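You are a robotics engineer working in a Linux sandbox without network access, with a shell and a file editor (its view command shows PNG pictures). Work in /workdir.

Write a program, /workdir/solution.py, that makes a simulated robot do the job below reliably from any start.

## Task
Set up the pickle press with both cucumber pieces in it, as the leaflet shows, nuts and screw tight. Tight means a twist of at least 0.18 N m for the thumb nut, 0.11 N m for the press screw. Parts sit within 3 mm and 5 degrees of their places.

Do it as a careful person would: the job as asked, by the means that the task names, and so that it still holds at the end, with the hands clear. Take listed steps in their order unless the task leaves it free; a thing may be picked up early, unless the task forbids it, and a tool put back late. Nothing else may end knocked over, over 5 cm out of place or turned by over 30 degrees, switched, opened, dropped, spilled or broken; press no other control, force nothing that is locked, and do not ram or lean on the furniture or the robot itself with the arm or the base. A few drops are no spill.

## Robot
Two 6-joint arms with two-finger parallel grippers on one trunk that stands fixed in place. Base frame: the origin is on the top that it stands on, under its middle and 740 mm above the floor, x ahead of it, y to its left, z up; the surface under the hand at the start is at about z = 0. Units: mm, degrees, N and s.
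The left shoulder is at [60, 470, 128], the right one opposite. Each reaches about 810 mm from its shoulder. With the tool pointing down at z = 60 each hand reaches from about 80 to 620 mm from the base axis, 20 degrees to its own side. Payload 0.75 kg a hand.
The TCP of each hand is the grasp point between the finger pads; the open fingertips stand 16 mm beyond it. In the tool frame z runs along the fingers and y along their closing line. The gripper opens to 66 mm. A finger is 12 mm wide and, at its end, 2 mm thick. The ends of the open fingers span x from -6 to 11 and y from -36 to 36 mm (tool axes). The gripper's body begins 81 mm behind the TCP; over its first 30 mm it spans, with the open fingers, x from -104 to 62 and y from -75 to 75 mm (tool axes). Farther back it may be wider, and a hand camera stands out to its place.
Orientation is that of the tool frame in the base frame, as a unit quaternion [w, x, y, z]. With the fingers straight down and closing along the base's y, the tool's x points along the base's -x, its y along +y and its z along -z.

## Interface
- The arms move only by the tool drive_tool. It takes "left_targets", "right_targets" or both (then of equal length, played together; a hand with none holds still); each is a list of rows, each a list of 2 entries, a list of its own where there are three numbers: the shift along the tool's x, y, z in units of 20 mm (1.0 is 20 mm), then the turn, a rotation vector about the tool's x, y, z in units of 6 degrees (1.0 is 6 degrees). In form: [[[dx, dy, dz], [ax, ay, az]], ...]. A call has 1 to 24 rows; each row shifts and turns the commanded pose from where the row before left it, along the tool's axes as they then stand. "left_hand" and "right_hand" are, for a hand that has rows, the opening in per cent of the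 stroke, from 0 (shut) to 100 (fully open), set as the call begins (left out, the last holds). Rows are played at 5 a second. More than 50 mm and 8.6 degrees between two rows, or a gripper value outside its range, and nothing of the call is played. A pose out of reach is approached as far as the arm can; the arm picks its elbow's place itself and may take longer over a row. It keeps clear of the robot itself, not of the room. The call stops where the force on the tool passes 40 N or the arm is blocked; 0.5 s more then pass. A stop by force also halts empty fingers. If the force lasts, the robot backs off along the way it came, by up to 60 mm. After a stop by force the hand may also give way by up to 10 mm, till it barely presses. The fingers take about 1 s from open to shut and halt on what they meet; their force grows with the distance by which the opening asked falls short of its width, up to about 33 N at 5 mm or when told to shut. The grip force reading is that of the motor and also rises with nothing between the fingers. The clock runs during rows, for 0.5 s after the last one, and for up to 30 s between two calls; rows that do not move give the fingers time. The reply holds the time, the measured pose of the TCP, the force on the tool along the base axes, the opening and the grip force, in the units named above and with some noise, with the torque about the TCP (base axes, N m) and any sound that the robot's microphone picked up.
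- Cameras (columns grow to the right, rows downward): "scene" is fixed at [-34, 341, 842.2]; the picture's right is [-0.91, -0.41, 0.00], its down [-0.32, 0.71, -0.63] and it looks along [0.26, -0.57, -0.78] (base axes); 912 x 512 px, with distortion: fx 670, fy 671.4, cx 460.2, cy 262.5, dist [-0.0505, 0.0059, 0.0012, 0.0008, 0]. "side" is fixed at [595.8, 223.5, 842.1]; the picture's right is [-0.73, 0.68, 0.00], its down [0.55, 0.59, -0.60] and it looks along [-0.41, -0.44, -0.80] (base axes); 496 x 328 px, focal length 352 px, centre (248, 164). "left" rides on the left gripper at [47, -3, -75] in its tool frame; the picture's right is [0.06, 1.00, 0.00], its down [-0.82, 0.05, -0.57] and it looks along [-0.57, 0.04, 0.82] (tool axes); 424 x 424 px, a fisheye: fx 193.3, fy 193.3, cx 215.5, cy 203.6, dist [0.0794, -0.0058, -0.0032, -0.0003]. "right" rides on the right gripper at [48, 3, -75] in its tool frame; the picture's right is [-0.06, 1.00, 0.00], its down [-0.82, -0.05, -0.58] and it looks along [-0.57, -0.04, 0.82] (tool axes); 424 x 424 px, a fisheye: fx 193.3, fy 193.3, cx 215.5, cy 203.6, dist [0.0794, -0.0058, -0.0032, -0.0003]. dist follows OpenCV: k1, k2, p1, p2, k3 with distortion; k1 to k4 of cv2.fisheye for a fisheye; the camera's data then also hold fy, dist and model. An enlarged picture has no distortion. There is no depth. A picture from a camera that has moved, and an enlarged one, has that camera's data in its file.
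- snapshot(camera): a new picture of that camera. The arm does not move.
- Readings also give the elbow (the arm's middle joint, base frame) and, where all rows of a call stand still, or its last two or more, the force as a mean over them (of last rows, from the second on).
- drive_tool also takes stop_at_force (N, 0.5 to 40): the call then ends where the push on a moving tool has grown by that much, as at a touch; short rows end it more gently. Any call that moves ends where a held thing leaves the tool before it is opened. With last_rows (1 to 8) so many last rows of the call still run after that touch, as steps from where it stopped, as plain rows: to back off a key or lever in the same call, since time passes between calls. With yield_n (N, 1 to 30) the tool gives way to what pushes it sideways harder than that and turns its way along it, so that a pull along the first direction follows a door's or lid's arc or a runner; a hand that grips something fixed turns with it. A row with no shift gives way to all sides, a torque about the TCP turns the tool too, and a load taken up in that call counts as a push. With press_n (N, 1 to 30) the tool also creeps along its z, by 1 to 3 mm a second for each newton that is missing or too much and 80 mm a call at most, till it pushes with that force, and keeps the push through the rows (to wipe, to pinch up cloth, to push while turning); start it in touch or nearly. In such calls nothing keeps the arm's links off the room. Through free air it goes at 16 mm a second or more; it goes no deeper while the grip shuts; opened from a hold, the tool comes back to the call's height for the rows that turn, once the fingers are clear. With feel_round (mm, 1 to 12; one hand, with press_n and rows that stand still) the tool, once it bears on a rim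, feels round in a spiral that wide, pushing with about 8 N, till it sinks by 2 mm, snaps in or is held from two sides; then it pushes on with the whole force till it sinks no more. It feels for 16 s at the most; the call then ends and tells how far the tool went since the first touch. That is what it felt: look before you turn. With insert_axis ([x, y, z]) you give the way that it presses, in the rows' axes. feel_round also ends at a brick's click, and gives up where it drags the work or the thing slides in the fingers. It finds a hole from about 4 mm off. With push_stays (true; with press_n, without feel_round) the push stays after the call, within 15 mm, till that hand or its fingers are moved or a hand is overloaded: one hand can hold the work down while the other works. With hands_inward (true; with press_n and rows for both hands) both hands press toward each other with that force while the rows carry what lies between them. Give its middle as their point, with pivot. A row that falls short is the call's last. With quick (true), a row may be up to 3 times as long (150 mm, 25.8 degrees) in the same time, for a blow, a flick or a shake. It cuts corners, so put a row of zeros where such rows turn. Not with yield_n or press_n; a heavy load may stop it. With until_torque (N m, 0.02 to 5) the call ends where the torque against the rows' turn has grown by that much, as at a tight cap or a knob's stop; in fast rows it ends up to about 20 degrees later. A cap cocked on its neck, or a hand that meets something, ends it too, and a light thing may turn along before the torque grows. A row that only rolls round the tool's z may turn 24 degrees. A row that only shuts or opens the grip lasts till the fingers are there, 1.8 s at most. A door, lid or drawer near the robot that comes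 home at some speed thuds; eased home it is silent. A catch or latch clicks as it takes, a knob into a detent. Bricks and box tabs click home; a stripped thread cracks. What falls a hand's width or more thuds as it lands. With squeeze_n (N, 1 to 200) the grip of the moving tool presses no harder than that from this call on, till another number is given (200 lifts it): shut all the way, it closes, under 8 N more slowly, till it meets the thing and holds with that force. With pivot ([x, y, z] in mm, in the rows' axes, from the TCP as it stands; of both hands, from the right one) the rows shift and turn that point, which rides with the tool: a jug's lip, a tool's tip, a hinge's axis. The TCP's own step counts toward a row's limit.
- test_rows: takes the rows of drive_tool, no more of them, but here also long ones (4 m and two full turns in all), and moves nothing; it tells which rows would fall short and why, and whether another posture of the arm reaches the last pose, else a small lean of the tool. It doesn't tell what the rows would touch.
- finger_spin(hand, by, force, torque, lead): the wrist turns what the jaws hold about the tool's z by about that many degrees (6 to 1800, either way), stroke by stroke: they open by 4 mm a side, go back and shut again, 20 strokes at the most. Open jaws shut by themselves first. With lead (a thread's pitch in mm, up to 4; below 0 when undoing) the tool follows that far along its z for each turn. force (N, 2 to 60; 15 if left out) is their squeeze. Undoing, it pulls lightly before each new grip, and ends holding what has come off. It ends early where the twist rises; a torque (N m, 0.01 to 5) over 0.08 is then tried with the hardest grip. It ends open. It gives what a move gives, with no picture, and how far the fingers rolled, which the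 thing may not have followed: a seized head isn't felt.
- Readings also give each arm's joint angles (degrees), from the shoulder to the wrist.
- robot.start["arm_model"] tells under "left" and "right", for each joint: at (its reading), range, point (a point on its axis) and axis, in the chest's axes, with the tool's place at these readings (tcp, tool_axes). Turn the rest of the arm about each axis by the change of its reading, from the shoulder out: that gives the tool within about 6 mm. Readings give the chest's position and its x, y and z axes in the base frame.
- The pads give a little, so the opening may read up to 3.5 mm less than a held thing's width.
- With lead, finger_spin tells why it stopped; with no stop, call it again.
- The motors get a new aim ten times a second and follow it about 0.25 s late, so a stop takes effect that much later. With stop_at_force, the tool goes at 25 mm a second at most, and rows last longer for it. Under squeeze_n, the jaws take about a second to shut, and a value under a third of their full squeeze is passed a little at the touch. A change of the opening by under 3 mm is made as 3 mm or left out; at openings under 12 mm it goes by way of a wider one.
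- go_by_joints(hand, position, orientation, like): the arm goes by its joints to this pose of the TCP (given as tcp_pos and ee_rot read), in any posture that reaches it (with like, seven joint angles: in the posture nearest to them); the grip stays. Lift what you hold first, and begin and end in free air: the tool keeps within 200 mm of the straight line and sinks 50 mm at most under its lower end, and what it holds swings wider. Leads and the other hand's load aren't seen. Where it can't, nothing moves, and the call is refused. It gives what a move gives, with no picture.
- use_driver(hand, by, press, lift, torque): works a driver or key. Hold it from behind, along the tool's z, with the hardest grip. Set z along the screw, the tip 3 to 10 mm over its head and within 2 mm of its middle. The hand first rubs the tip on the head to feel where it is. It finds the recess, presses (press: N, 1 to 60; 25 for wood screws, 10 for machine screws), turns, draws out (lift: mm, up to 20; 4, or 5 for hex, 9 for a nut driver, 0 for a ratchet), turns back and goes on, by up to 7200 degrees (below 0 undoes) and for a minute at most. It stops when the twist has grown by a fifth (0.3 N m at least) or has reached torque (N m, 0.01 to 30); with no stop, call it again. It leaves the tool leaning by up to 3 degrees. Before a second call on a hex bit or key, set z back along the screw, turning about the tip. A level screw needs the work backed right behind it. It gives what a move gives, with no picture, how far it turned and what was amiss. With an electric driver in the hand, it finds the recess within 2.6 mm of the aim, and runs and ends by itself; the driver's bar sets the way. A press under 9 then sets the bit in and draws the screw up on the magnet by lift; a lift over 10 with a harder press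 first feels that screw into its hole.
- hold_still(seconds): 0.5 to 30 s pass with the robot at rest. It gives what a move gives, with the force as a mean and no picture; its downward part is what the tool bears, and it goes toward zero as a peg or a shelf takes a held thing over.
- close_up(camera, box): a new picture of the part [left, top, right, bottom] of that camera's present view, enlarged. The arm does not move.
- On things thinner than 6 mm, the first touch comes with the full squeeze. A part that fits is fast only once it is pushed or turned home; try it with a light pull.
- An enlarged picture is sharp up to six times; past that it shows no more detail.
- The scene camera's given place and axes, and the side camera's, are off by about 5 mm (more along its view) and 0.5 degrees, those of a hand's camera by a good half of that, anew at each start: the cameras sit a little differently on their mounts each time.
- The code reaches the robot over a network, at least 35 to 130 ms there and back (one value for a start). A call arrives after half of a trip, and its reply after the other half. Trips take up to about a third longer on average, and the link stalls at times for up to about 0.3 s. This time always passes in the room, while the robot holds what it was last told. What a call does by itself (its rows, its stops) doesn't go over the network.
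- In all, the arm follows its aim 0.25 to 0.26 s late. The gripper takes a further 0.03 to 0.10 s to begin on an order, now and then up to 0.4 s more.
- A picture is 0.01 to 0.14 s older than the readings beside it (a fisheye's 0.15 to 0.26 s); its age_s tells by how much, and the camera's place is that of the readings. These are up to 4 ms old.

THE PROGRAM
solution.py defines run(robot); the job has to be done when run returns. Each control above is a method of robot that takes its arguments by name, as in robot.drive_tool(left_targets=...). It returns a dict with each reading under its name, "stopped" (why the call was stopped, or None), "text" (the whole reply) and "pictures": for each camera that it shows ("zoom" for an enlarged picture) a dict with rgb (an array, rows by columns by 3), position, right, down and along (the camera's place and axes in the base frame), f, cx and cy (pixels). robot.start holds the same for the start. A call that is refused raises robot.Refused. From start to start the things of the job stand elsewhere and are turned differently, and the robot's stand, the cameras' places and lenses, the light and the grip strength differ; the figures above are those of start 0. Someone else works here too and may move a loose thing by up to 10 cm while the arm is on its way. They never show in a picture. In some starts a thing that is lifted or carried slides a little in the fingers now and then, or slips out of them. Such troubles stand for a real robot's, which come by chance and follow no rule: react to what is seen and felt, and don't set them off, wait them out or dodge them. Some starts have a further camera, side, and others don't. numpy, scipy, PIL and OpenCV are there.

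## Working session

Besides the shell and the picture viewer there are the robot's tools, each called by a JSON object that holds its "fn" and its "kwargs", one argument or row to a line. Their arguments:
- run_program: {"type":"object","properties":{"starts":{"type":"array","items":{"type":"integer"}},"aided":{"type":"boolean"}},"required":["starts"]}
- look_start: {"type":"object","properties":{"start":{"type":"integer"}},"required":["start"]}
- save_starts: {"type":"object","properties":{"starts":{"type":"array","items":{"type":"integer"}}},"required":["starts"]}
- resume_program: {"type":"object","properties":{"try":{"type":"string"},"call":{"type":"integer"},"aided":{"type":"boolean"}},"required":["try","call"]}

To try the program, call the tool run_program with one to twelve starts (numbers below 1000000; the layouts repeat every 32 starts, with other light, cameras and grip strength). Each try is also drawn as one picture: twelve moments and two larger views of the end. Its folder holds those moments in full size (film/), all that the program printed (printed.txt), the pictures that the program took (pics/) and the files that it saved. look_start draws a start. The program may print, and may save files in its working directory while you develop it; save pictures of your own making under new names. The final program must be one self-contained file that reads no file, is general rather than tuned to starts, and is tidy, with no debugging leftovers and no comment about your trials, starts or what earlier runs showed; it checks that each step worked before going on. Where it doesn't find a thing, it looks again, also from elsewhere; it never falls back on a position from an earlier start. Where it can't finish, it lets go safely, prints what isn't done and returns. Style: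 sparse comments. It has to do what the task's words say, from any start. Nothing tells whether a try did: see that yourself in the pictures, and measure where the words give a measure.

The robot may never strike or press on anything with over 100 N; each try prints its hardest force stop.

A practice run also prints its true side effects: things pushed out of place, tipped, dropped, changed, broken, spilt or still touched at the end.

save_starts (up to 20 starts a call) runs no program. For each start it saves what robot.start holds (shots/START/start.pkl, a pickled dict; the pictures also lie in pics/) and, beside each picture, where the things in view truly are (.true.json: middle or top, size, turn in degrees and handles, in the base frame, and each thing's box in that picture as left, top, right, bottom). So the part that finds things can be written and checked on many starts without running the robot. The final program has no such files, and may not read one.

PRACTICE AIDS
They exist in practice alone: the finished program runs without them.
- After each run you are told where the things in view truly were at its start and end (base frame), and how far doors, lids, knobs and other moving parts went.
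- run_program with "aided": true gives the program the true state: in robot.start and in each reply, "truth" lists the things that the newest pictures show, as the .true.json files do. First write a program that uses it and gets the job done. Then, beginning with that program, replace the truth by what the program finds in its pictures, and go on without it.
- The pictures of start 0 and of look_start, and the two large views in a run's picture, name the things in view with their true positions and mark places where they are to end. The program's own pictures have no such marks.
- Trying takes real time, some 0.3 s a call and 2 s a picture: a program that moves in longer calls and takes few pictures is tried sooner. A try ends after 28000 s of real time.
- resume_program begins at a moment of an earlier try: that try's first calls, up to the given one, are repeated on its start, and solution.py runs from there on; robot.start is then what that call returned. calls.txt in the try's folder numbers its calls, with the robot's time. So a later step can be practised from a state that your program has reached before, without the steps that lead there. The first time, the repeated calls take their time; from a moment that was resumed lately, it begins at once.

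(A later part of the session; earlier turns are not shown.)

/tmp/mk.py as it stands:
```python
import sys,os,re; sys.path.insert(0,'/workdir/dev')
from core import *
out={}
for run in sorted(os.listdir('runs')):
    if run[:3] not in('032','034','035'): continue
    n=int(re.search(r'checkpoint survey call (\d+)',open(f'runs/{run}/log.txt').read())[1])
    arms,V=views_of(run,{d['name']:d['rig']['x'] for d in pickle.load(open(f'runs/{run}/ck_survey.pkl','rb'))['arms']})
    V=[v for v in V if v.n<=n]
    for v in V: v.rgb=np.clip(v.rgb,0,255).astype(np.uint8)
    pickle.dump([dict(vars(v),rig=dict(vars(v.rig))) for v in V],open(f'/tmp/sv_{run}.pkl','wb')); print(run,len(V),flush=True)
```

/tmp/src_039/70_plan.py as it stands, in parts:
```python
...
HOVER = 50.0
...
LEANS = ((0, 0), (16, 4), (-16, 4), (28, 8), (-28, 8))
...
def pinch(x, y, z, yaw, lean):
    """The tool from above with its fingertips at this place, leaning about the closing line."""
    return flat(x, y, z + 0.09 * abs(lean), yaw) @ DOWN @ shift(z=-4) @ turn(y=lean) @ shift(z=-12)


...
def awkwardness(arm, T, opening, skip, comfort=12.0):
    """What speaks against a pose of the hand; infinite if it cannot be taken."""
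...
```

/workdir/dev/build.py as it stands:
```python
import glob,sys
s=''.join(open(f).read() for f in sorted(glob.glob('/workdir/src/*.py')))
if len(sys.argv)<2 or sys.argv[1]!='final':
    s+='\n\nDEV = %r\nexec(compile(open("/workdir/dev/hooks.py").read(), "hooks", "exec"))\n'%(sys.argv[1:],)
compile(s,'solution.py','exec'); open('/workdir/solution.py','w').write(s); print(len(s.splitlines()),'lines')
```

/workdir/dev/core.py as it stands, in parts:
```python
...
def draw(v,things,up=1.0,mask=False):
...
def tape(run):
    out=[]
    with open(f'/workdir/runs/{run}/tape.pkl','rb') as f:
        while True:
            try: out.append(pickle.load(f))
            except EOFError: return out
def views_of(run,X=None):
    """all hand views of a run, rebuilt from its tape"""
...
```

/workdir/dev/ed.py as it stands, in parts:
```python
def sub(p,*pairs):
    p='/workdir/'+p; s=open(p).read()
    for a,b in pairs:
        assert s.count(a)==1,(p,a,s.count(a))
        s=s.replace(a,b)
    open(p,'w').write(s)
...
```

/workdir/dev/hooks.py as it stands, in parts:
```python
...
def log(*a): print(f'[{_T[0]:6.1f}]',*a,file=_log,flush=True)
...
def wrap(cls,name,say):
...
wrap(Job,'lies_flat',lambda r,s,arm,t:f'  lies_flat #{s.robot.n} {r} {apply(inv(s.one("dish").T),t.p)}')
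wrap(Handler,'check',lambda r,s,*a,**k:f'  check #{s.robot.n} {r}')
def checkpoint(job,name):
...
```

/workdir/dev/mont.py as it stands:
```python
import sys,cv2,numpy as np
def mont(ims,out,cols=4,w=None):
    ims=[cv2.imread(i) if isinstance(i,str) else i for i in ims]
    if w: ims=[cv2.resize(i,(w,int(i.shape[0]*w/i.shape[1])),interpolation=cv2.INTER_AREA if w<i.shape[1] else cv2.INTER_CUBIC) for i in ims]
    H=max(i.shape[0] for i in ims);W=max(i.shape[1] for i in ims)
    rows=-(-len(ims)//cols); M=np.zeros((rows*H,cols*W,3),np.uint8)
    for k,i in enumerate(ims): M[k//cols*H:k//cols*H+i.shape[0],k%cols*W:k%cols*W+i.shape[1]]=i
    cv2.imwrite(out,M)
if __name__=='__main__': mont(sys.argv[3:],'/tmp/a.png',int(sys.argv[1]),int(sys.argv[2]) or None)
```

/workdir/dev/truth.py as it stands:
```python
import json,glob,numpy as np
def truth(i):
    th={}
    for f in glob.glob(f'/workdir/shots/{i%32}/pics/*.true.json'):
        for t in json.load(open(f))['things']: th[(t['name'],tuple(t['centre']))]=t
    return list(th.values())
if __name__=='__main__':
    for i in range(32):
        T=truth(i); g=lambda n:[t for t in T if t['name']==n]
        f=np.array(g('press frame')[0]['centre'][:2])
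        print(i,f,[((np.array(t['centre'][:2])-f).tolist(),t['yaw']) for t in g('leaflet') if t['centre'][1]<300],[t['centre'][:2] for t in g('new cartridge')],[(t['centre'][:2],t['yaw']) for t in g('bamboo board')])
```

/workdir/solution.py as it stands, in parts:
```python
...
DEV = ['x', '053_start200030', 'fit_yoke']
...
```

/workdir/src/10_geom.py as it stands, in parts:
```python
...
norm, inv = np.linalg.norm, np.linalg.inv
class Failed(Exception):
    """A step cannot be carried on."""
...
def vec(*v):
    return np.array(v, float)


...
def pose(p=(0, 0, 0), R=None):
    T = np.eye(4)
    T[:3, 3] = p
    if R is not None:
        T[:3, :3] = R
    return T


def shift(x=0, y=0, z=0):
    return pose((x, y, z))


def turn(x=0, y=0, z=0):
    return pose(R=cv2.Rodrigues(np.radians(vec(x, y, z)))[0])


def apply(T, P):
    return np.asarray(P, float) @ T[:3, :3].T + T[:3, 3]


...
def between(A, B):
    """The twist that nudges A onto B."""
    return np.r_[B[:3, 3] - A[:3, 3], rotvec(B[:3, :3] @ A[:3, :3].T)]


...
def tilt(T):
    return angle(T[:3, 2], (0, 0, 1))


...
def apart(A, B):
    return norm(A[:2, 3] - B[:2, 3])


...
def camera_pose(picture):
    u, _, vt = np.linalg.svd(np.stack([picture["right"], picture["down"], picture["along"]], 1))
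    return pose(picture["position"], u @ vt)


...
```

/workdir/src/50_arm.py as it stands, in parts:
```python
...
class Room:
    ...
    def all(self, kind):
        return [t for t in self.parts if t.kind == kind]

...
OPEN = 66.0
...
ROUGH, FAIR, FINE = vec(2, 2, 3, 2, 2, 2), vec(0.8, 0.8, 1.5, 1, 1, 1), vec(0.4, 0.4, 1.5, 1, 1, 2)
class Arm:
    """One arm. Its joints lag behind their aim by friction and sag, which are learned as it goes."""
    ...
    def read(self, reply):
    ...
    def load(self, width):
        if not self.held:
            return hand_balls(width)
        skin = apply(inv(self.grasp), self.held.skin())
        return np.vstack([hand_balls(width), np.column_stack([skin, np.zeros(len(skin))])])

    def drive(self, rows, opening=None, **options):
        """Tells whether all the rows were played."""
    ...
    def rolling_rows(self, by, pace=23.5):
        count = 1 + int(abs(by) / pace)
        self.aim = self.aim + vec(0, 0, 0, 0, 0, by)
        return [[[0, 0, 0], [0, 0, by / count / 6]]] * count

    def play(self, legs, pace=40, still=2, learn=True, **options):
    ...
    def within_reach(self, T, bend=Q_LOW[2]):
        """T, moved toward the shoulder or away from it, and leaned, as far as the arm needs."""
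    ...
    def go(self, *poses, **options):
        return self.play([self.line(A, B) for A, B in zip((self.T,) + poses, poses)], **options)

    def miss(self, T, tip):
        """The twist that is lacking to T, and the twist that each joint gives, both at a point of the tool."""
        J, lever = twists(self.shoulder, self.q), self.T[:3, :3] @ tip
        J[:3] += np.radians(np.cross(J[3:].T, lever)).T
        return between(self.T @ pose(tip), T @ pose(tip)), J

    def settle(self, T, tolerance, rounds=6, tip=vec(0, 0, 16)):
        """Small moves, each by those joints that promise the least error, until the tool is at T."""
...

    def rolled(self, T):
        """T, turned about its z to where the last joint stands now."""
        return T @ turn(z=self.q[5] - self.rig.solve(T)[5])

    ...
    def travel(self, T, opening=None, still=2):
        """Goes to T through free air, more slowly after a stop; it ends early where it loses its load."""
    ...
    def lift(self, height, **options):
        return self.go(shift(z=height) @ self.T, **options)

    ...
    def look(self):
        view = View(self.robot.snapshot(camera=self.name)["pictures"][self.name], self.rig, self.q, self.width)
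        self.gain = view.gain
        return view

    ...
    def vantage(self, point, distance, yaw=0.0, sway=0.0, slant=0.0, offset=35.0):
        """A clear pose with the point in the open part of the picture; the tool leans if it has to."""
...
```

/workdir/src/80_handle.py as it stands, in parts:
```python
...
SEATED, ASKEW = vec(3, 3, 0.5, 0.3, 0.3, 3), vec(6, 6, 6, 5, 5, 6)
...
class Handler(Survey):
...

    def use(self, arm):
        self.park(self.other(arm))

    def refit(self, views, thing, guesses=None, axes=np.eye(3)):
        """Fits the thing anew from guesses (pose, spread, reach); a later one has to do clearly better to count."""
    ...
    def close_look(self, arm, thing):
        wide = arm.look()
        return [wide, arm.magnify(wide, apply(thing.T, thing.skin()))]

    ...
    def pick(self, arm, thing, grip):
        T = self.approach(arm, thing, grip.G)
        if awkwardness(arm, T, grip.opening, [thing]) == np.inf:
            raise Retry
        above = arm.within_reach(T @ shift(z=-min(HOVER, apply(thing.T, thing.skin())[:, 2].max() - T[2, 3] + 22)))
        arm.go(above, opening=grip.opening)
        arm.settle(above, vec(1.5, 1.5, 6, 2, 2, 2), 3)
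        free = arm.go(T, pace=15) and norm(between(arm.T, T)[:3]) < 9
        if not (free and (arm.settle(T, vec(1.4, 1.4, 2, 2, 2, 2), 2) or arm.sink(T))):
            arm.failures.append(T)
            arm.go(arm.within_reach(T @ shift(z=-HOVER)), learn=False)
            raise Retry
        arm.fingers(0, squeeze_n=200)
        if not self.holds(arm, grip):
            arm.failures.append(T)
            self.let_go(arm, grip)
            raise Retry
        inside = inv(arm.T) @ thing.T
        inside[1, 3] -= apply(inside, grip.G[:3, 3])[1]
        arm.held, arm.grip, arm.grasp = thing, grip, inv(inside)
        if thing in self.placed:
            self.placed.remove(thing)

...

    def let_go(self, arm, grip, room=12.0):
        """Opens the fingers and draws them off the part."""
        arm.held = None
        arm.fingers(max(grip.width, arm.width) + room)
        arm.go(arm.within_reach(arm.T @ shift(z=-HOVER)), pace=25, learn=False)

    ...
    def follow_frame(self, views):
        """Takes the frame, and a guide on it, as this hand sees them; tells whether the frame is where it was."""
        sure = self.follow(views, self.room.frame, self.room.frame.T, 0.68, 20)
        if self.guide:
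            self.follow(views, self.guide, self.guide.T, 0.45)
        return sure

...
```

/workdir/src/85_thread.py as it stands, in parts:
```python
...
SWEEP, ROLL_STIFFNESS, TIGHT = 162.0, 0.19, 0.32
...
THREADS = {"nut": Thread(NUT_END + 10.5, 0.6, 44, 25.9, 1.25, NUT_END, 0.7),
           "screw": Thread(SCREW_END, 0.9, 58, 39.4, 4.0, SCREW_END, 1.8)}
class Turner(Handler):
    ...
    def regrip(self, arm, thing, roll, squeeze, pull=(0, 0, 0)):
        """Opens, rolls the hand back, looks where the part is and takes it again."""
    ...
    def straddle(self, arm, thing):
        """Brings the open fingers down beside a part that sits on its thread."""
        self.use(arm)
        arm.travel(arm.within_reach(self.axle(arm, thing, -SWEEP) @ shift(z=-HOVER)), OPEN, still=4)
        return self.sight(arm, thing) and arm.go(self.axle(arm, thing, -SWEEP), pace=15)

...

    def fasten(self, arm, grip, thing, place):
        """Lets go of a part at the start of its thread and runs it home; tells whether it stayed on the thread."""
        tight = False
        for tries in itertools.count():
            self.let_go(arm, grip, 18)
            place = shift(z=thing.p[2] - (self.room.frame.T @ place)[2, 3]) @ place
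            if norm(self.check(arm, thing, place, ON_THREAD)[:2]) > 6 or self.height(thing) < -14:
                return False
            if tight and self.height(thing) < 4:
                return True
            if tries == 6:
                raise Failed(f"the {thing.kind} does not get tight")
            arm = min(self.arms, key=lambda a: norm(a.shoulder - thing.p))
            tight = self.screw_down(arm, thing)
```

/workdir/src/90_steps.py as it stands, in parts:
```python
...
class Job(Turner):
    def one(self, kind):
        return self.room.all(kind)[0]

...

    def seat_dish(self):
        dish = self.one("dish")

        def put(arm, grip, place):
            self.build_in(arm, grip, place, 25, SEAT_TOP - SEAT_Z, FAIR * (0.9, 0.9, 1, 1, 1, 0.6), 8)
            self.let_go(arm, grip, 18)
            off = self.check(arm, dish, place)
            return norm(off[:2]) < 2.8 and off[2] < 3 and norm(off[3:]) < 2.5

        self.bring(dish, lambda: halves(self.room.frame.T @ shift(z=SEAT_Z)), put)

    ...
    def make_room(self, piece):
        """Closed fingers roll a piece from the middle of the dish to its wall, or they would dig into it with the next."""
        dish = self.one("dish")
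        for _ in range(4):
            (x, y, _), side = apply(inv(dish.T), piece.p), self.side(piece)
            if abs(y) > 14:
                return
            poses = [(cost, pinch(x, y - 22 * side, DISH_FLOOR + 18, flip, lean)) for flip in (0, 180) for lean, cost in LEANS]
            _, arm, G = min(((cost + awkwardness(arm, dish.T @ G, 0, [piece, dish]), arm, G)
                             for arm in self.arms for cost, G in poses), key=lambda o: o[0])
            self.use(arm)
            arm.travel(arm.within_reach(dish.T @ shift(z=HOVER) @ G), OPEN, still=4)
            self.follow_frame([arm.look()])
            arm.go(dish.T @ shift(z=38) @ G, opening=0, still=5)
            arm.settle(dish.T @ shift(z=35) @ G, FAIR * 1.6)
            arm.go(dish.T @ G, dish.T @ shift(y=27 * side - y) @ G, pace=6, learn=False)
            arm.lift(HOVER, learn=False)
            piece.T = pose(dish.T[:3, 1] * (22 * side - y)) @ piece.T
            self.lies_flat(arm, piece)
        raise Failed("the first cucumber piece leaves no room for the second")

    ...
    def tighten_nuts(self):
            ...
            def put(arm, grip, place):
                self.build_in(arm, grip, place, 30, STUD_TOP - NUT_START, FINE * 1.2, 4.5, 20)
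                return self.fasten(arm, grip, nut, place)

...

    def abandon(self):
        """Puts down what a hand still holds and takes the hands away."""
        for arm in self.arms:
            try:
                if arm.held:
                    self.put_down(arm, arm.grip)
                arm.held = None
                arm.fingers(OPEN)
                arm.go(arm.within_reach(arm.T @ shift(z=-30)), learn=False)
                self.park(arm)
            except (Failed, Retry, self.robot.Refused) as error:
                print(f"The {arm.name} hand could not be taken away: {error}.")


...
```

{"fn": "resume_program", "kwargs": {
  "try": "053_start200030",
  "call": 179
}}

```text
start 200030: the program ran to its end; ended at 620 s after 32 calls; force stops 0; side effects: none; picture: runs/054_start200030/film.png
truly, at the start (base frame, mm): enamel dish middle [423.0, 137.0, 25.0], turned -84.0 degrees; cucumber piece middle [157.0, 26.0, 15.0], turned -131.0 degrees; cucumber piece middle [120.0, 166.0, 15.0], turned -14.0 degrees; drop lid middle [516.0, -350.0, 15.0], turned -101.0 degrees; yoke bar middle [168.0, -110.0, 8.0], turned -162.0 degrees; thumb nut middle [265.0, -496.0, 8.0], turned -72.0 degrees; thumb nut middle [274.0, -391.0, 8.0], turned 52.0 degrees; press screw middle [390.0, -410.0, 21.0], turned -74.0 degrees; bamboo board middle [275.0, 95.0, 5.0], turned -90.0 degrees; press frame middle [395.0, -120.0, 62.0], turned -90.0 degrees; leaflet middle [595.0, -43.0, 133.0], turned -92.0 degrees; new cartridge middle [335.0, 300.0, 38.0], turned 90.0 degrees; screw stand middle [300.0, -298.0, 11.0], turned -90.0 degrees; lock knob middle [355.0, 470.0, 159.0], turned -90.0 degrees; sealing collar middle [355.0, 470.0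, 116.0], turned -90.0 degrees; filter housing middle [355.0, 470.0, 87.0], turned 90.0 degrees
truly, at the end (base frame, mm): enamel dish middle [394.0, -120.0, 47.0], turned -90.0 degrees; cucumber piece middle [371.0, -120.0, 41.0], turned -90.0 degrees; cucumber piece middle [418.0, -118.0, 41.0], turned -90.0 degrees; drop lid middle [394.0, -119.0, 71.0], turned -90.0 degrees; yoke bar middle [396.0, -120.0, 100.0], turned -90.0 degrees; thumb nut middle [265.0, -496.0, 8.0], turned -72.0 degrees; thumb nut middle [274.0, -391.0, 8.0], turned 52.0 degrees; press screw middle [390.0, -410.0, 21.0], turned -74.0 degrees; lock knob middle [355.0, 470.0, 159.0], turned -90.0 degrees; sealing collar middle [355.0, 470.0, 116.0], turned -90.0 degrees; filter housing middle [355.0, 470.0, 87.0], turned 90.0 degrees; stained cartridge middle [355.0, 470.0, 70.0], turned 90.0 degrees; new cartridge middle [335.0, 300.0, 38.0], turned 90.0 degrees; screw stand middle [300.0, -298.0, 11.0], turned -90.0 degrees; leaflet middle [614.0, 500.0, 133.0], turned -90.0 degrees; press frame middle [395.0, -120.0, 62.0], turned -90.0 degrees
```

```bash
cd /workdir; cat runs/054_start200030/log.txt | cut -c1-170; python3 dev/show.py 054_start200030 2 181 182 2>&1 | tail -3; cat dev/show.py
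```

```text
[ 308.9] M dish [ 0.76  0.85 22.27] lid [ 0.21 -0.05 33.68] [(0.99, 294), (0.88, 145), (1.0, 144)]
[ 339.7] M dish [ 0.68  0.94 21.73] lid [ 0.22  0.03 33.75] [(0.99, 298), (0.95, 156), (0.99, 143)]
[ 370.5] M dish [-0.11  1.19 20.04] lid [ 1.31 -0.19 34.76] [(0.99, 297), (0.84, 138), (0.99, 143)]
[ 401.3] M dish [-0.19  1.25 19.77] lid [ 1.   -0.15 34.35] [(0.99, 297), (0.8, 131), (0.96, 138)]
[ 432.0] M dish [-0.36  1.14 19.55] lid [ 1.2  -0.31 34.2 ] [(0.99, 297), (0.75, 123), (0.9, 129)]
[ 462.8] M dish [-0.53  1.19 19.42] lid [ 1.   -0.45 34.12] [(0.98, 294), (0.72, 118), (0.84, 122)]
[ 493.6] M dish [-0.51  1.21 19.32] lid [ 1.16 -0.36 34.14] [(0.99, 297), (0.72, 118), (0.88, 129)]
[ 524.4] M dish [-0.51  1.25 19.4 ] lid [ 1.06 -0.43 34.14] [(0.96, 289), (0.74, 121), (0.9, 131)]
[ 555.2] M dish [-0.49  1.13 19.37] lid [ 0.75 -0.75 33.85] [(0.99, 299), (0.74, 121), (0.65, 96)]
[ 586.0] M dish [-0.53  1.16 19.37] lid [ 0.85 -0.19 33.96] [(0.98, 296), (0.73, 120), (0.83, 121)]
[ 620.0] wall 140
[181, 182]
import sys; sys.path.insert(0,'/workdir/dev')
from core import *
arms,V=views_of(sys.argv[1]); N=list(map(int,sys.argv[3:])) or [v.n for v in V if v.zoom][-12:]; print(N)
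ims=[draw(v,[]) for n in N for v in V if v.n==n]
mont(ims,'/tmp/a.png',min(len(ims),int(sys.argv[2])),{1:900,2:620,3:480}.get(int(sys.argv[2]),400))
```

```bash
cd /workdir; python3 - <<'E'
import sys; sys.path.insert(0,'/workdir/dev')
from core import *
arms,V=views_of('053_start200030')
W=[v for v in V if v.n>179 and not v.zoom]
print([(v.n,v.cam[0]) for v in W])
ims=[draw(v,[]) for v in W[1::2]][:20]
mont(ims,'/tmp/a.png',5,380)
E
```

```text
[(181, 'r'), (190, 'r'), (200, 'r'), (204, 'r'), (207, 'r'), (212, 'r'), (217, 'r'), (222, 'r'), (227, 'r'), (233, 'r'), (238, 'r'), (246, 'r'), (274, 'r'), (277, 'r'), (285, 'r'), (302, 'r'), (306, 'r'), (312, 'r'), (320, 'r'), (326, 'r'), (332, 'r'), (338, 'r'), (344, 'r'), (350, 'r'), (359, 'r'), (370, 'r'), (374, 'r'), (382, 'r'), (385, 'l'), (400, 'r'), (403, 'r'), (406, 'r'), (412, 'r'), (417, 'r'), (424, 'r'), (429, 'r'), (435, 'r'), (442, 'r'), (455, 'r')]
```

View /tmp/a.png

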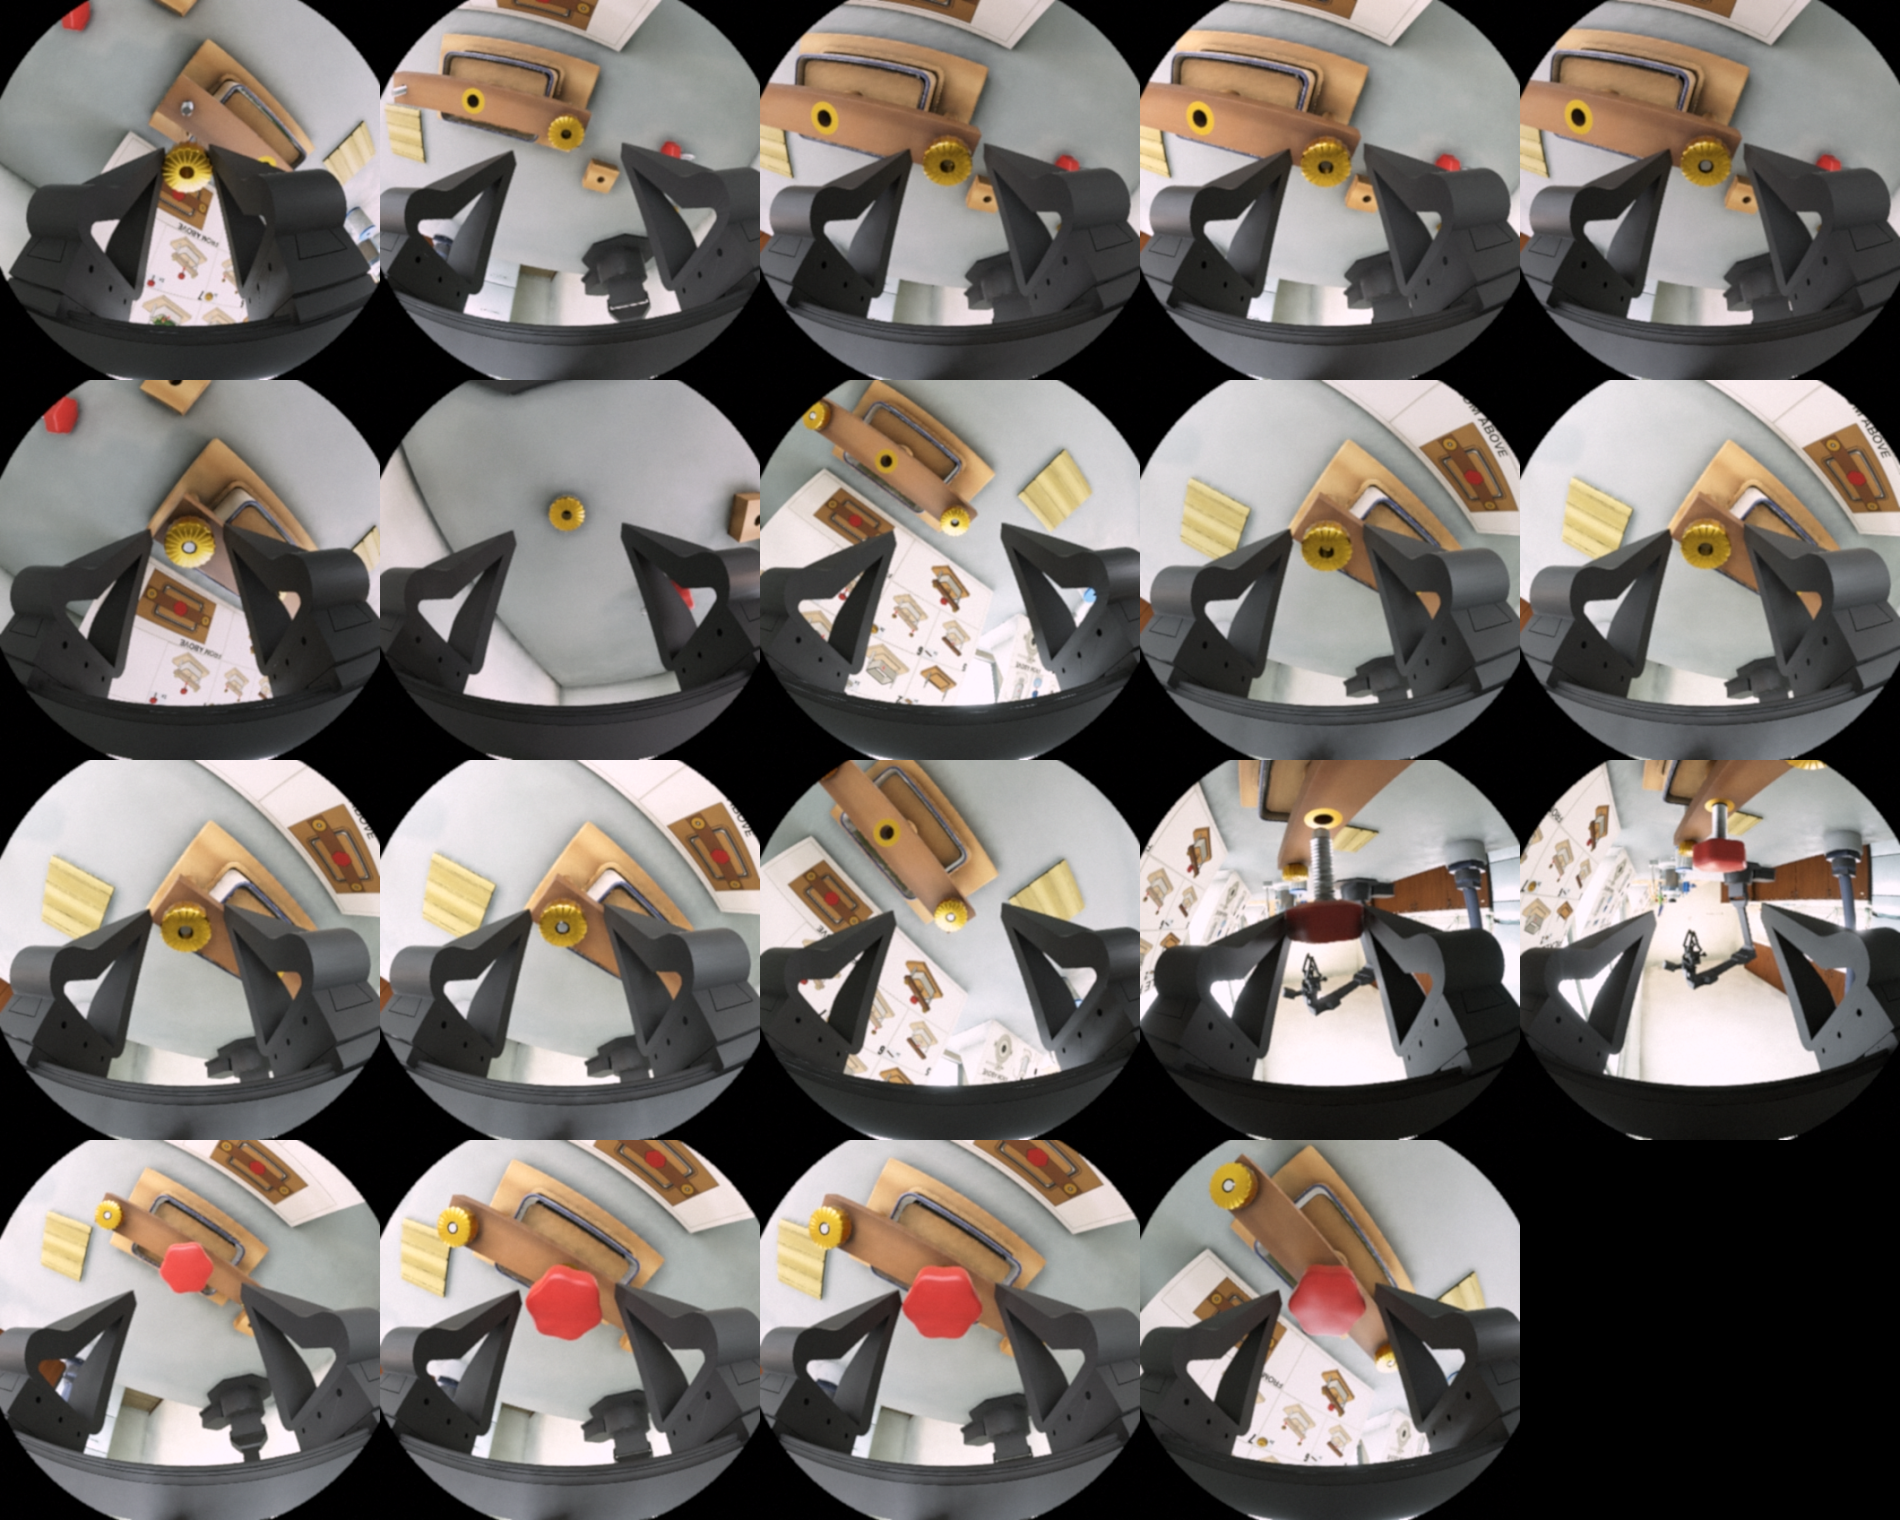

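```bash
cd /workdir; cat > dev/x.py <<'E'
# replays a run's calls and watches the lid with the scene camera
src = DEV[1]; calls = []
with open(f'/workdir/runs/{src}/tape.pkl', 'rb') as f:
    while True:
        try: c = pickle.load(f); calls.append((c[0], c[1], 'refused' in c[2]))
        except EOFError: break
calls = [c for c in calls if not c[2]]
n0 = robot.n
s = robot.snapshot(camera='scene')['pictures']['scene']
C = camera_pose(s); P = apply(inv(C), job.room.frame.p + (-8, 0, 65)); u = P[:2] / P[2] * s['f'] + (s['cx'], s['cy'])
box = [int(v) for v in np.r_[u - 62, u + 62]]
out = []
for n, (name, k, _) in enumerate(calls):
    if n <= n0 or name in ('snapshot', 'close_up'): continue
    r = getattr(robot.r, name)(**k)
    p = robot.r.close_up(camera='scene', box=box)['pictures']['zoom']
    out.append((n, r['time'], dict(p, rgb=cv2.imencode('.png', np.asarray(p['rgb']))[1])))
pickle.dump(out, open('watch.pkl', 'wb'))
E
python3 dev/build.py x 053_start200030 fit_yoke
```

```text
1956 lines
```

{"fn": "resume_program", "kwargs": {
  "try": "053_start200030",
  "call": 179
}}

```text
start 200030: the program ran to its end; ended at 764 s after 455 calls; force stops 0; side effects: none; picture: runs/055_start200030/film.png
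truly, at the start (base frame, mm): enamel dish middle [423.0, 137.0, 25.0], turned -84.0 degrees; cucumber piece middle [157.0, 26.0, 15.0], turned -131.0 degrees; cucumber piece middle [120.0, 166.0, 15.0], turned -14.0 degrees; drop lid middle [516.0, -350.0, 15.0], turned -101.0 degrees; yoke bar middle [168.0, -110.0, 8.0], turned -162.0 degrees; thumb nut middle [265.0, -496.0, 8.0], turned -72.0 degrees; thumb nut middle [274.0, -391.0, 8.0], turned 52.0 degrees; press screw middle [390.0, -410.0, 21.0], turned -74.0 degrees; bamboo board middle [275.0, 95.0, 5.0], turned -90.0 degrees; press frame middle [395.0, -120.0, 62.0], turned -90.0 degrees; leaflet middle [595.0, -43.0, 133.0], turned -92.0 degrees; new cartridge middle [335.0, 300.0, 38.0], turned 90.0 degrees; screw stand middle [300.0, -298.0, 11.0], turned -90.0 degrees; lock knob middle [355.0, 470.0, 159.0], turned -90.0 degrees; sealing collar middle [355.0, 470.0, 116.0], turned -90.0 degrees; filter housing middle [355.0, 470.0, 87.0], turned 90.0 degrees
truly, at the end (base frame, mm): enamel dish middle [388.0, -120.0, 47.0], turned -90.0 degrees; drop lid middle [387.0, -119.0, 71.0], turned -91.0 degrees; yoke bar middle [389.0, -120.0, 100.0], turned -90.0 degrees; thumb nut middle [389.0, -30.0, 117.0], turned -143.0 degrees; thumb nut middle [388.0, -210.0, 116.0], turned 51.0 degrees; press screw middle [172.0, -140.0, 16.0], turned 126.0 degrees; lock knob middle [355.0, 470.0, 159.0], turned -90.0 degrees; filter housing middle [355.0, 470.0, 87.0], turned 90.0 degrees; stained cartridge middle [355.0, 470.0, 70.0], turned 90.0 degrees; new cartridge middle [335.0, 300.0, 38.0], turned 90.0 degrees; screw stand middle [300.0, -298.0, 11.0], turned -90.0 degrees; leaflet middle [614.0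, 500.0, 133.0], turned -90.0 degrees; press frame middle [388.0, -120.0, 62.0], turned -90.0 degrees; steel tray middle [335.0, 660.0, 14.0], turned -90.0 degrees; bamboo board middle [275.0, 95.0, 5.0], turned -90.0 degrees
```

```bash
cd /workdir; python3 - <<'E'
import sys; sys.path.insert(0,'/workdir/dev')
from core import *
W=pickle.load(open('runs/055_start200030/watch.pkl','rb'))
print(len(W),W[0][2].keys())
sel=W[5:200:17]
print([(n,round(t)) for n,t,_ in sel])
mont([cv2.imdecode(p['rgb'],1)[...,::-1].copy() for _,_,p in sel],'/tmp/a.png',4,450)
E
```

```text
225 dict_keys(['position', 'right', 'down', 'along', 'f', 'cx', 'cy', 'age_s', 'rgb'])
[(187, 317), (211, 355), (232, 402), (252, 434), (269, 448), (293, 479), (314, 509), (334, 546), (354, 589), (376, 620), (397, 653), (420, 693)]
```

View /tmp/a.png

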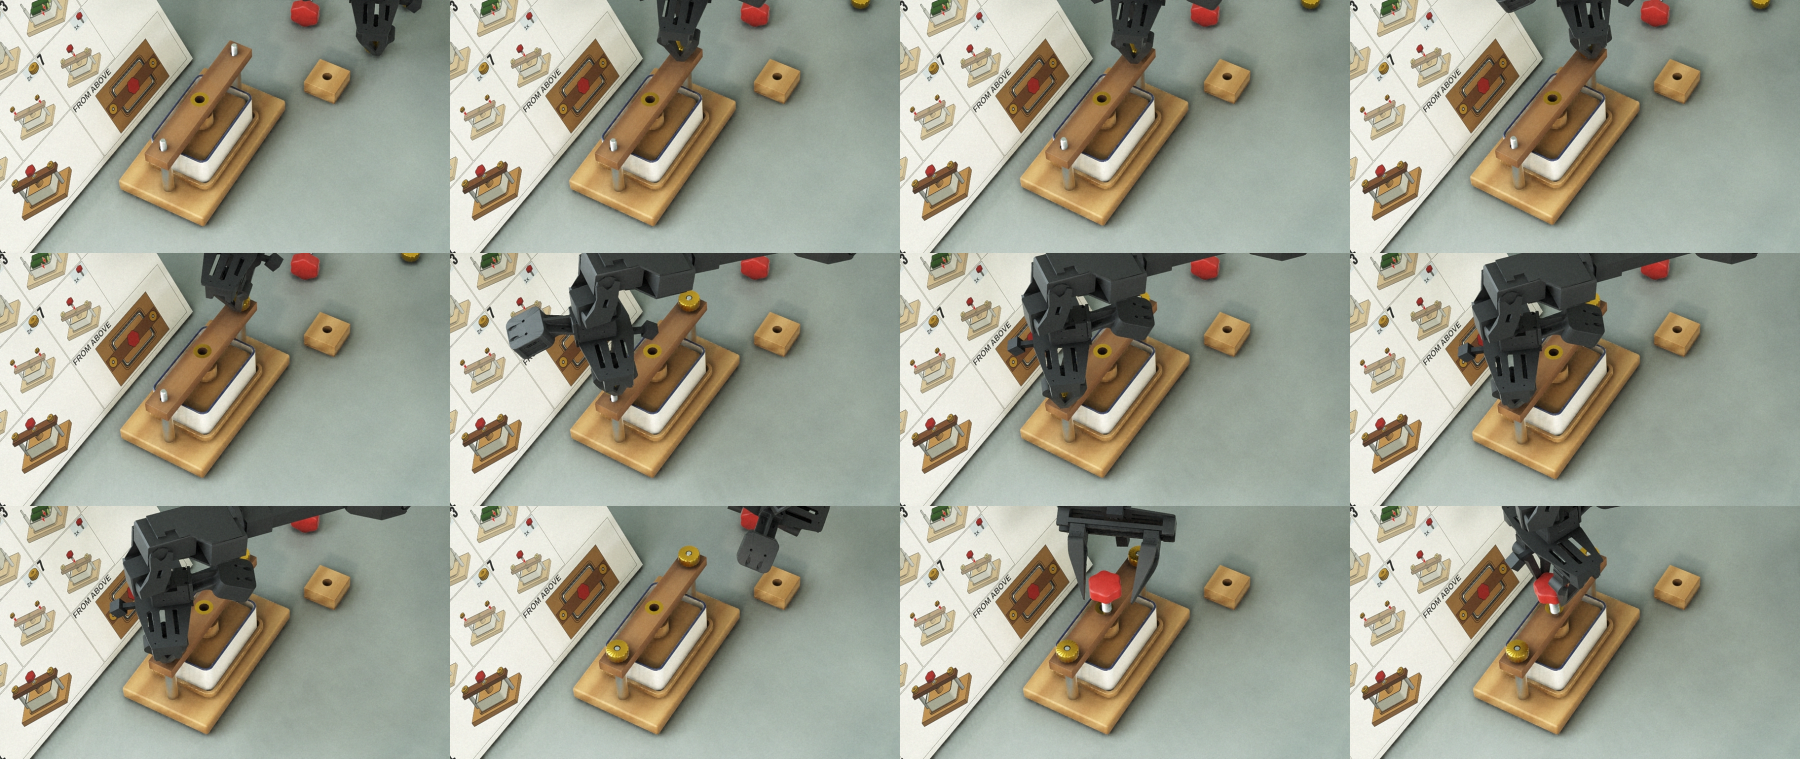

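```bash
cd /workdir; python3 - <<'E'
import sys; sys.path.insert(0,'/workdir/dev')
from core import *
W=pickle.load(open('runs/055_start200030/watch.pkl','rb'))
G=[np.float32(cv2.imdecode(p['rgb'],1)) for _,_,p in W]
print(G[0].shape,W[0][2]['f'])
s=G[0].shape[1]/450
def box(x0,y0,x1,y1): return [int(v*s) for v in (x0,y0,x1,y1)]
B={'knob':box(207,115,222,134),'dish':box(236,96,258,128),'ins':box(190,92,210,108)}
im=G[5].copy()
for b in B.values(): cv2.rectangle(im,b[:2],b[2:],(255,0,255),1)
cv2.imwrite('/tmp/a.png',cv2.resize(im[100:400,250:650,::-1],None,fx=2.5,fy=2.5))
def track(g,b):
    t=G[5][b[1]:b[3],b[0]:b[2]]; m=24
    r=cv2.matchTemplate(g[b[1]-m:b[3]+m,b[0]-m:b[2]+m],t,cv2.TM_CCOEFF_NORMED)
    y,x=np.unravel_index(r.argmax(),r.shape)
    if not(0<x<2*m and 0<y<2*m): return vec(0,0),0
    f=lambda a,b,c:(a-c)/(2*(a-2*b+c))
    return vec(x-m+f(*r[y,x-1:x+2]),y-m+f(*r[y-1:y+2,x])),r.max()
T=tape('053_start200030'); T=[x for x in T if 'refused' not in x[2]]
mm=980/W[0][2]['f']; last=None
for (n,t,_),g in zip(W,G):
    r={k:track(g,b) for k,b in B.items()}
    if min(v[1] for v in r.values())>0.8:
        cur=np.r_[(r['knob'][0]-r['dish'][0])*mm,(r['dish'][0]-r['ins'][0])*mm,r['ins'][0]*mm]
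        if last is None or abs(cur-last)[:2].max()>0.2 or abs(cur-last)[4:].max()>1.5: print(n,round(t),cur,{k:v for k,v in T[n][1].items() if 'targets' not in k}); last=cur
E
```

```text
(514, 912, 3) 2775.8
180 310 [-0.    0.01 -0.02 -0.    0.01  0.  ] {'right_hand': 100.0}
236 410 [ 0.03 -0.03  0.35  0.26  1.7  -0.67] {'until_torque': 0.12}
319 520 [ 0.34 -0.19  0.29  0.46  2.47 -0.95] {'right_hand': 66.66666666666667}
322 523 [ 0.21  0.17  0.28  0.38  2.45 -0.9 ] {'squeeze_n': 12, 'right_hand': 0.0}
343 570 [ 0.59 -0.01  0.05  0.31  3.23  0.52] {'right_hand': 66.66666666666667}
349 584 [ 0.52  0.45 -0.01 -0.    3.46  0.93] {'right_hand': 66.66666666666667}
354 589 [0.63 0.1  0.04 0.06 3.14 1.32] {}
433 717 [0.3  0.19 0.03 0.03 3.22 1.51] {'until_torque': 0.12}[ WARN:0@3.809] global loadsave.cpp:1063 imwrite_ Unsupported depth image for selected encoder is fallbacked to CV_8U.
```

```bash
cd /workdir; cp -r src /tmp/src_before_lid; PYTHONPATH=dev python3 - <<'E'
from ed import *
p='/workdir/src/80_handle.py'; s=open(p).read()
s=s.replace('self.let_go(arm, grip)','self.let_go(arm, grip.width)').replace('def let_go(self, arm, grip, room=12.0)','def let_go(self, arm, width, room=12.0)').replace('max(grip.width, arm.width) + room','max(width, arm.width) + room')
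open(p,'w').write(s)
p='/workdir/src/90_steps.py'; s=open(p).read()
s=s.replace('self.let_go(arm, grip','self.let_go(arm, grip.width').replace('self.fasten(arm, grip, ','self.fasten(arm, ')
open(p,'w').write(s)
sub('src/85_thread.py',
('def fasten(self, arm, grip, thing, place)','def fasten(self, arm, thing, place)'),
('self.let_go(arm, grip, 18)','self.let_go(arm, THREADS[thing.kind].width + 2, 18)'),
('''            arm = min(self.arms, key=lambda a: norm(a.shoulder - thing.p))
''','''            arm = self.nearer(thing)
'''),
('''    def fasten(self''','''    def ease(self, arm, thing):
        """Undoes a tight part by most of a turn."""
        thread = THREADS[thing.kind]
        if self.straddle(arm, thing) and any(self.regrip(arm, thing, 90, 200) for _ in range(2)):
            arm.drive(arm.rolling_rows(-90 - SWEEP, 14))
            thing.T = shift(z=thread.pitch * (90 - arm.q[5]) / 360) @ thing.T
        self.let_go(arm, thread.width + 2, 18)

    def fasten(self'''))
sub('src/80_handle.py',
('''    def use(self, arm):''','''    def nearer(self, thing):
        return min(self.arms, key=lambda arm: norm(arm.shoulder - thing.p))

    def use(self, arm):'''))
sub('src/90_steps.py',
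('''    def abandon(self):''','''    def lid_astray(self, arm):
        """How far the lid lies from the middle of the dish or of the frame, whichever is more."""
        frame, dish, lid = self.room.frame, self.one("dish"), self.one("lid")
        self.use(arm)
        for yaw in (0, 60, -60):
            T = arm.vantage(lid.p, 170, yaw)
            if T is not None:
                arm.travel(T, OPEN, still=4)
                views = self.close_look(arm, dish)
                if self.follow_frame(views[:1]) and all(self.refit(views, t, [(t.T, SEATED, 4)]) for t in (dish, lid)):
                    return max(apart(lid.T, dish.T), apart(lid.T, frame.T))
        raise Failed("the lid could not be seen under the yoke")

    def draw_lid(self):
        """The fingertips, astride the yoke, bear on the lid and draw it to the middle."""
        dish, lid = self.one("dish"), self.one("lid")
        poses = [(cost, pinch(x, 0, 8, flip, lean)) for x in (-42, -34, 34, 42) for flip in (0, 180) for lean, cost in LEANS]
        arm, G = self.easiest(lid.T, poses, 54, [lid])
        arm.travel(arm.within_reach(lid.T @ shift(z=HOVER + 15) @ G), 54, still=4)
        self.follow_frame([arm.look()])
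        T, way = lid.T @ G, ((dish.p + self.room.frame.p) / 2 - lid.p) * (1, 1, 0)
        arm.go(shift(z=8) @ T, pace=15)
        arm.settle(shift(z=4) @ T, FAIR)
        arm.slide(T, way)
        arm.lift(HOVER + 15, pace=15, learn=False)
        lid.T = pose(way) @ lid.T

    def centre_lid(self):
        """The lid may have rolled aside on the cucumbers; then the screw is eased to set it right."""
        screw, self.guide = self.one("screw"), None
        arm = self.nearer(screw)
        for _ in range(3):
            if self.lid_astray(arm) < 2.3:
                return
            self.ease(arm, screw)
            for _ in range(4):
                self.draw_lid()
                if self.lid_astray(arm) < 1.7:
                    break
            if not self.fasten(arm, screw, inv(self.room.frame.T) @ screw.T):
                raise Failed("the screw has come off its thread")
        raise Failed("the lid stays off the middle")

    def abandon(self):'''),
('''            _, arm, G = min(((cost + awkwardness(arm, dish.T @ G, 0, [piece, dish]), arm, G)
                             for arm in self.arms for cost, G in poses), key=lambda o: o[0])
            self.use(arm)
''','''            arm, G = self.easiest(dish.T, poses, 0, [piece, dish])
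'''),
('''    def seat_dish(self):''','''    def easiest(self, T, poses, opening, skip):
        """Of poses (cost, pose in the frame T), the easiest one and the arm for it, which is given the room."""
        cost, arm, G = min(((cost + awkwardness(arm, T @ G, opening, skip), arm, G)
                            for arm in self.arms for cost, G in poses), key=lambda o: o[0])
        if cost == np.inf:
            raise Failed(f"no hand can get at the {skip[0].kind}")
        self.use(arm)
        return arm, G

    def seat_dish(self):'''))
sub('src/50_arm.py',
('''    def rolled(self, T):''','''    def slide(self, T, way, tip=vec(0, 0, 16)):
        """Bears down on what lies under the fingertips in T, and takes it a short way along."""
        here = self.T
        goal = shift(*way[:2], T[2, 3] - here[2, 3]) @ here
        self.play([self.dip(shift(z=T[2, 3] - here[2, 3] - 4) @ here, tip)], pace=5, learn=False)
        for _ in range(5):
            if norm(self.miss(goal, tip)[0][:2]) < 0.6:
                return
            self.play([self.dip(shift(z=-4) @ goal, tip)], pace=5, learn=False)

    def rolled(self, T):'''))
E
cat >> dev/hooks.py <<'E'
E
PYTHONPATH=dev python3 - <<'E'
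from ed import *
sub('dev/hooks.py',("wrap(Handler,'check'","""wrap(Job,'lid_astray',lambda r,s,arm:f'  ASTRAY #{s.robot.n} {r:.2f} dish {apply(inv(s.room.frame.T),s.one("dish").p)} lid {apply(inv(s.room.frame.T),s.one("lid").p)} yaw {(between(s.room.frame.T,s.one("lid").T)[5]+90)%180-90:.1f}')
_dip=Arm.dip
def dip(s,T,tip):
    if sys._getframe(1).f_code.co_name=='slide': log('    dip from',apply(s.T,tip),'to',apply(T,tip),'F',s.force)
    return _dip(s,T,tip)
Arm.dip=dip
wrap(Arm,'slide',lambda r,s,T,way:f'  SLIDE #{s.robot.n} {s.name} way {way} at {apply(s.T,(0,0,16))} F {s.force} lean {180-tilt(T):.0f}')
wrap(Handler,'check'"""))
E
echo "job.centre_lid()" > dev/x.py; python3 dev/build.py x 053_start200030 tighten_screw
```

```text
2027 lines
```

{"fn": "resume_program", "kwargs": {
  "try": "053_start200030",
  "call": 457
}}

```text
start 200030: the program ran to its end; ended at 754 s after 4 calls; force stops 0; side effects: none; picture: runs/056_start200030/film.png
truly, at the start (base frame, mm): enamel dish middle [423.0, 137.0, 25.0], turned -84.0 degrees; cucumber piece middle [157.0, 26.0, 15.0], turned -131.0 degrees; cucumber piece middle [120.0, 166.0, 15.0], turned -14.0 degrees; drop lid middle [516.0, -350.0, 15.0], turned -101.0 degrees; yoke bar middle [168.0, -110.0, 8.0], turned -162.0 degrees; thumb nut middle [265.0, -496.0, 8.0], turned -72.0 degrees; thumb nut middle [274.0, -391.0, 8.0], turned 52.0 degrees; press screw middle [390.0, -410.0, 21.0], turned -74.0 degrees; bamboo board middle [275.0, 95.0, 5.0], turned -90.0 degrees; press frame middle [395.0, -120.0, 62.0], turned -90.0 degrees; leaflet middle [595.0, -43.0, 133.0], turned -92.0 degrees; new cartridge middle [335.0, 300.0, 38.0], turned 90.0 degrees; screw stand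 middle [300.0, -298.0, 11.0], turned -90.0 degrees; lock knob middle [355.0, 470.0, 159.0], turned -90.0 degrees; sealing collar middle [355.0, 470.0, 116.0], turned -90.0 degrees; filter housing middle [355.0, 470.0, 87.0], turned 90.0 degrees
truly, at the end (base frame, mm): enamel dish middle [382.0, -117.0, 47.0], turned -91.0 degrees; drop lid middle [381.0, -117.0, 71.0], turned -91.0 degrees; yoke bar middle [382.0, -117.0, 100.0], turned -90.0 degrees; thumb nut middle [384.0, -28.0, 116.0], turned -100.0 degrees; thumb nut middle [382.0, -208.0, 116.0], turned 51.0 degrees; press screw middle [382.0, -117.0, 117.0], turned -55.0 degrees; lock knob middle [355.0, 470.0, 159.0], turned -90.0 degrees; filter housing middle [355.0, 470.0, 87.0], turned 90.0 degrees; stained cartridge middle [355.0, 470.0, 70.0], turned 90.0 degrees; new cartridge middle [335.0, 300.0, 38.0], turned 90.0 degrees; screw stand middle [300.0, -298.0, 11.0], turned -90.0 degrees; leaflet middle [614.0, 500.0, 133.0], turned -90.0 degrees; press frame middle [383.0, -118.0, 62.0], turned -91.0 degrees; steel tray middle [335.0, 660.0, 14.0], turned -90.0 degrees; bamboo board middle [275.0, 95.0, 5.0], turned -90.0 degrees
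```

```bash
cd /workdir; cat runs/056_start200030/log.txt | cut -c1-170; cat > dev/x.py <<'E'
# pushes the lid aside, then lets the program set it right
screw, lid, frame = job.one("screw"), job.one("lid"), job.room.frame
arm = job.nearer(screw)
job.lid_astray(arm)
job.ease(arm, screw)
slide = Arm.slide
for k, way in enumerate(((0, 3.5, 0), (0, -3.5, 0), (3, 0, 0), (-2, 3, 0))):
    job.lid_astray(arm) if k == 0 else None
    log("== spoil", way)
    w = apply(frame.T, way) - lid.p; w[2] = 0
    Arm.slide = lambda s, T, _: slide(s, T, w)
    job.draw_lid()
    Arm.slide = slide
    job.lid_astray(arm)
    if k == 3: break
    for _ in range(3):
        log("== mend")
        job.draw_lid()
        if job.lid_astray(arm) < 1.7: break
job.fasten(arm, screw, inv(frame.T) @ screw.T)
job.centre_lid()
E
python3 dev/build.py x 053_start200030 tighten_screw
```

```text
[ 750.6]   refit #460 True frame [ 377.04 -118.24    0.02] h89.1 t0.2 s0.98/172
[ 750.6]   refit #460 True dish [ 376.4  -117.76   22.39] h88.9 t0.3 s0.81/133
[ 750.6]   refit #460 True lid [ 375.24 -117.44   56.21] h88.7 t0.4 s0.98/125
[ 750.6]   ASTRAY #460 1.97 dish [ 0.45  0.55 22.37] lid [ 0.71  1.58 56.2 ] yaw -0.4
[ 754.0] wall 4
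2027 lines
```

{"fn": "resume_program", "kwargs": {
  "try": "053_start200030",
  "call": 457
}}

```text
start 200030: the program ran to its end; ended at 790 s after 25 calls; force stops 0; side effects: none; picture: runs/057_start200030/film.png
truly, at the start (base frame, mm): enamel dish middle [423.0, 137.0, 25.0], turned -84.0 degrees; cucumber piece middle [157.0, 26.0, 15.0], turned -131.0 degrees; cucumber piece middle [120.0, 166.0, 15.0], turned -14.0 degrees; drop lid middle [516.0, -350.0, 15.0], turned -101.0 degrees; yoke bar middle [168.0, -110.0, 8.0], turned -162.0 degrees; thumb nut middle [265.0, -496.0, 8.0], turned -72.0 degrees; thumb nut middle [274.0, -391.0, 8.0], turned 52.0 degrees; press screw middle [390.0, -410.0, 21.0], turned -74.0 degrees; bamboo board middle [275.0, 95.0, 5.0], turned -90.0 degrees; press frame middle [395.0, -120.0, 62.0], turned -90.0 degrees; leaflet middle [595.0, -43.0, 133.0], turned -92.0 degrees; new cartridge middle [335.0, 300.0, 38.0], turned 90.0 degrees; screw stand middle [300.0, -298.0, 11.0], turned -90.0 degrees; lock knob middle [355.0, 470.0, 159.0], turned -90.0 degrees; sealing collar middle [355.0, 470.0, 116.0], turned -90.0 degrees; filter housing middle [355.0, 470.0, 87.0], turned 90.0 degrees
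truly, at the end (base frame, mm): enamel dish middle [394.0, -119.0, 47.0], turned -85.0 degrees; cucumber piece middle [370.0, -121.0, 41.0], turned -84.0 degrees; drop lid middle [393.0, -119.0, 71.0], turned -85.0 degrees; yoke bar middle [394.0, -119.0, 100.0], turned -84.0 degrees; thumb nut middle [386.0, -30.0, 116.0], turned -94.0 degrees; thumb nut middle [403.0, -209.0, 116.0], turned 57.0 degrees; press screw middle [394.0, -119.0, 120.0], turned -164.0 degrees; lock knob middle [355.0, 470.0, 159.0], turned -90.0 degrees; press frame middle [395.0, -119.0, 62.0], turned -85.0 degrees; filter housing middle [355.0, 470.0, 87.0], turned 90.0 degrees; leaflet middle [595.0, -43.0, 133.0], turned -92.0 degrees; stained cartridge middle [355.0, 470.0, 70.0], turned 90.0 degrees; new cartridge middle [335.0, 300.0, 38.0], turned 90.0 degrees; screw stand middle [300.0, -298.0, 11.0], turned -90.0 degrees; bamboo board middle [275.0, 95.0, 5.0], turned -90.0 degrees; leaflet middle [614.0, 500.0, 133.0], turned -90.0 degrees
```

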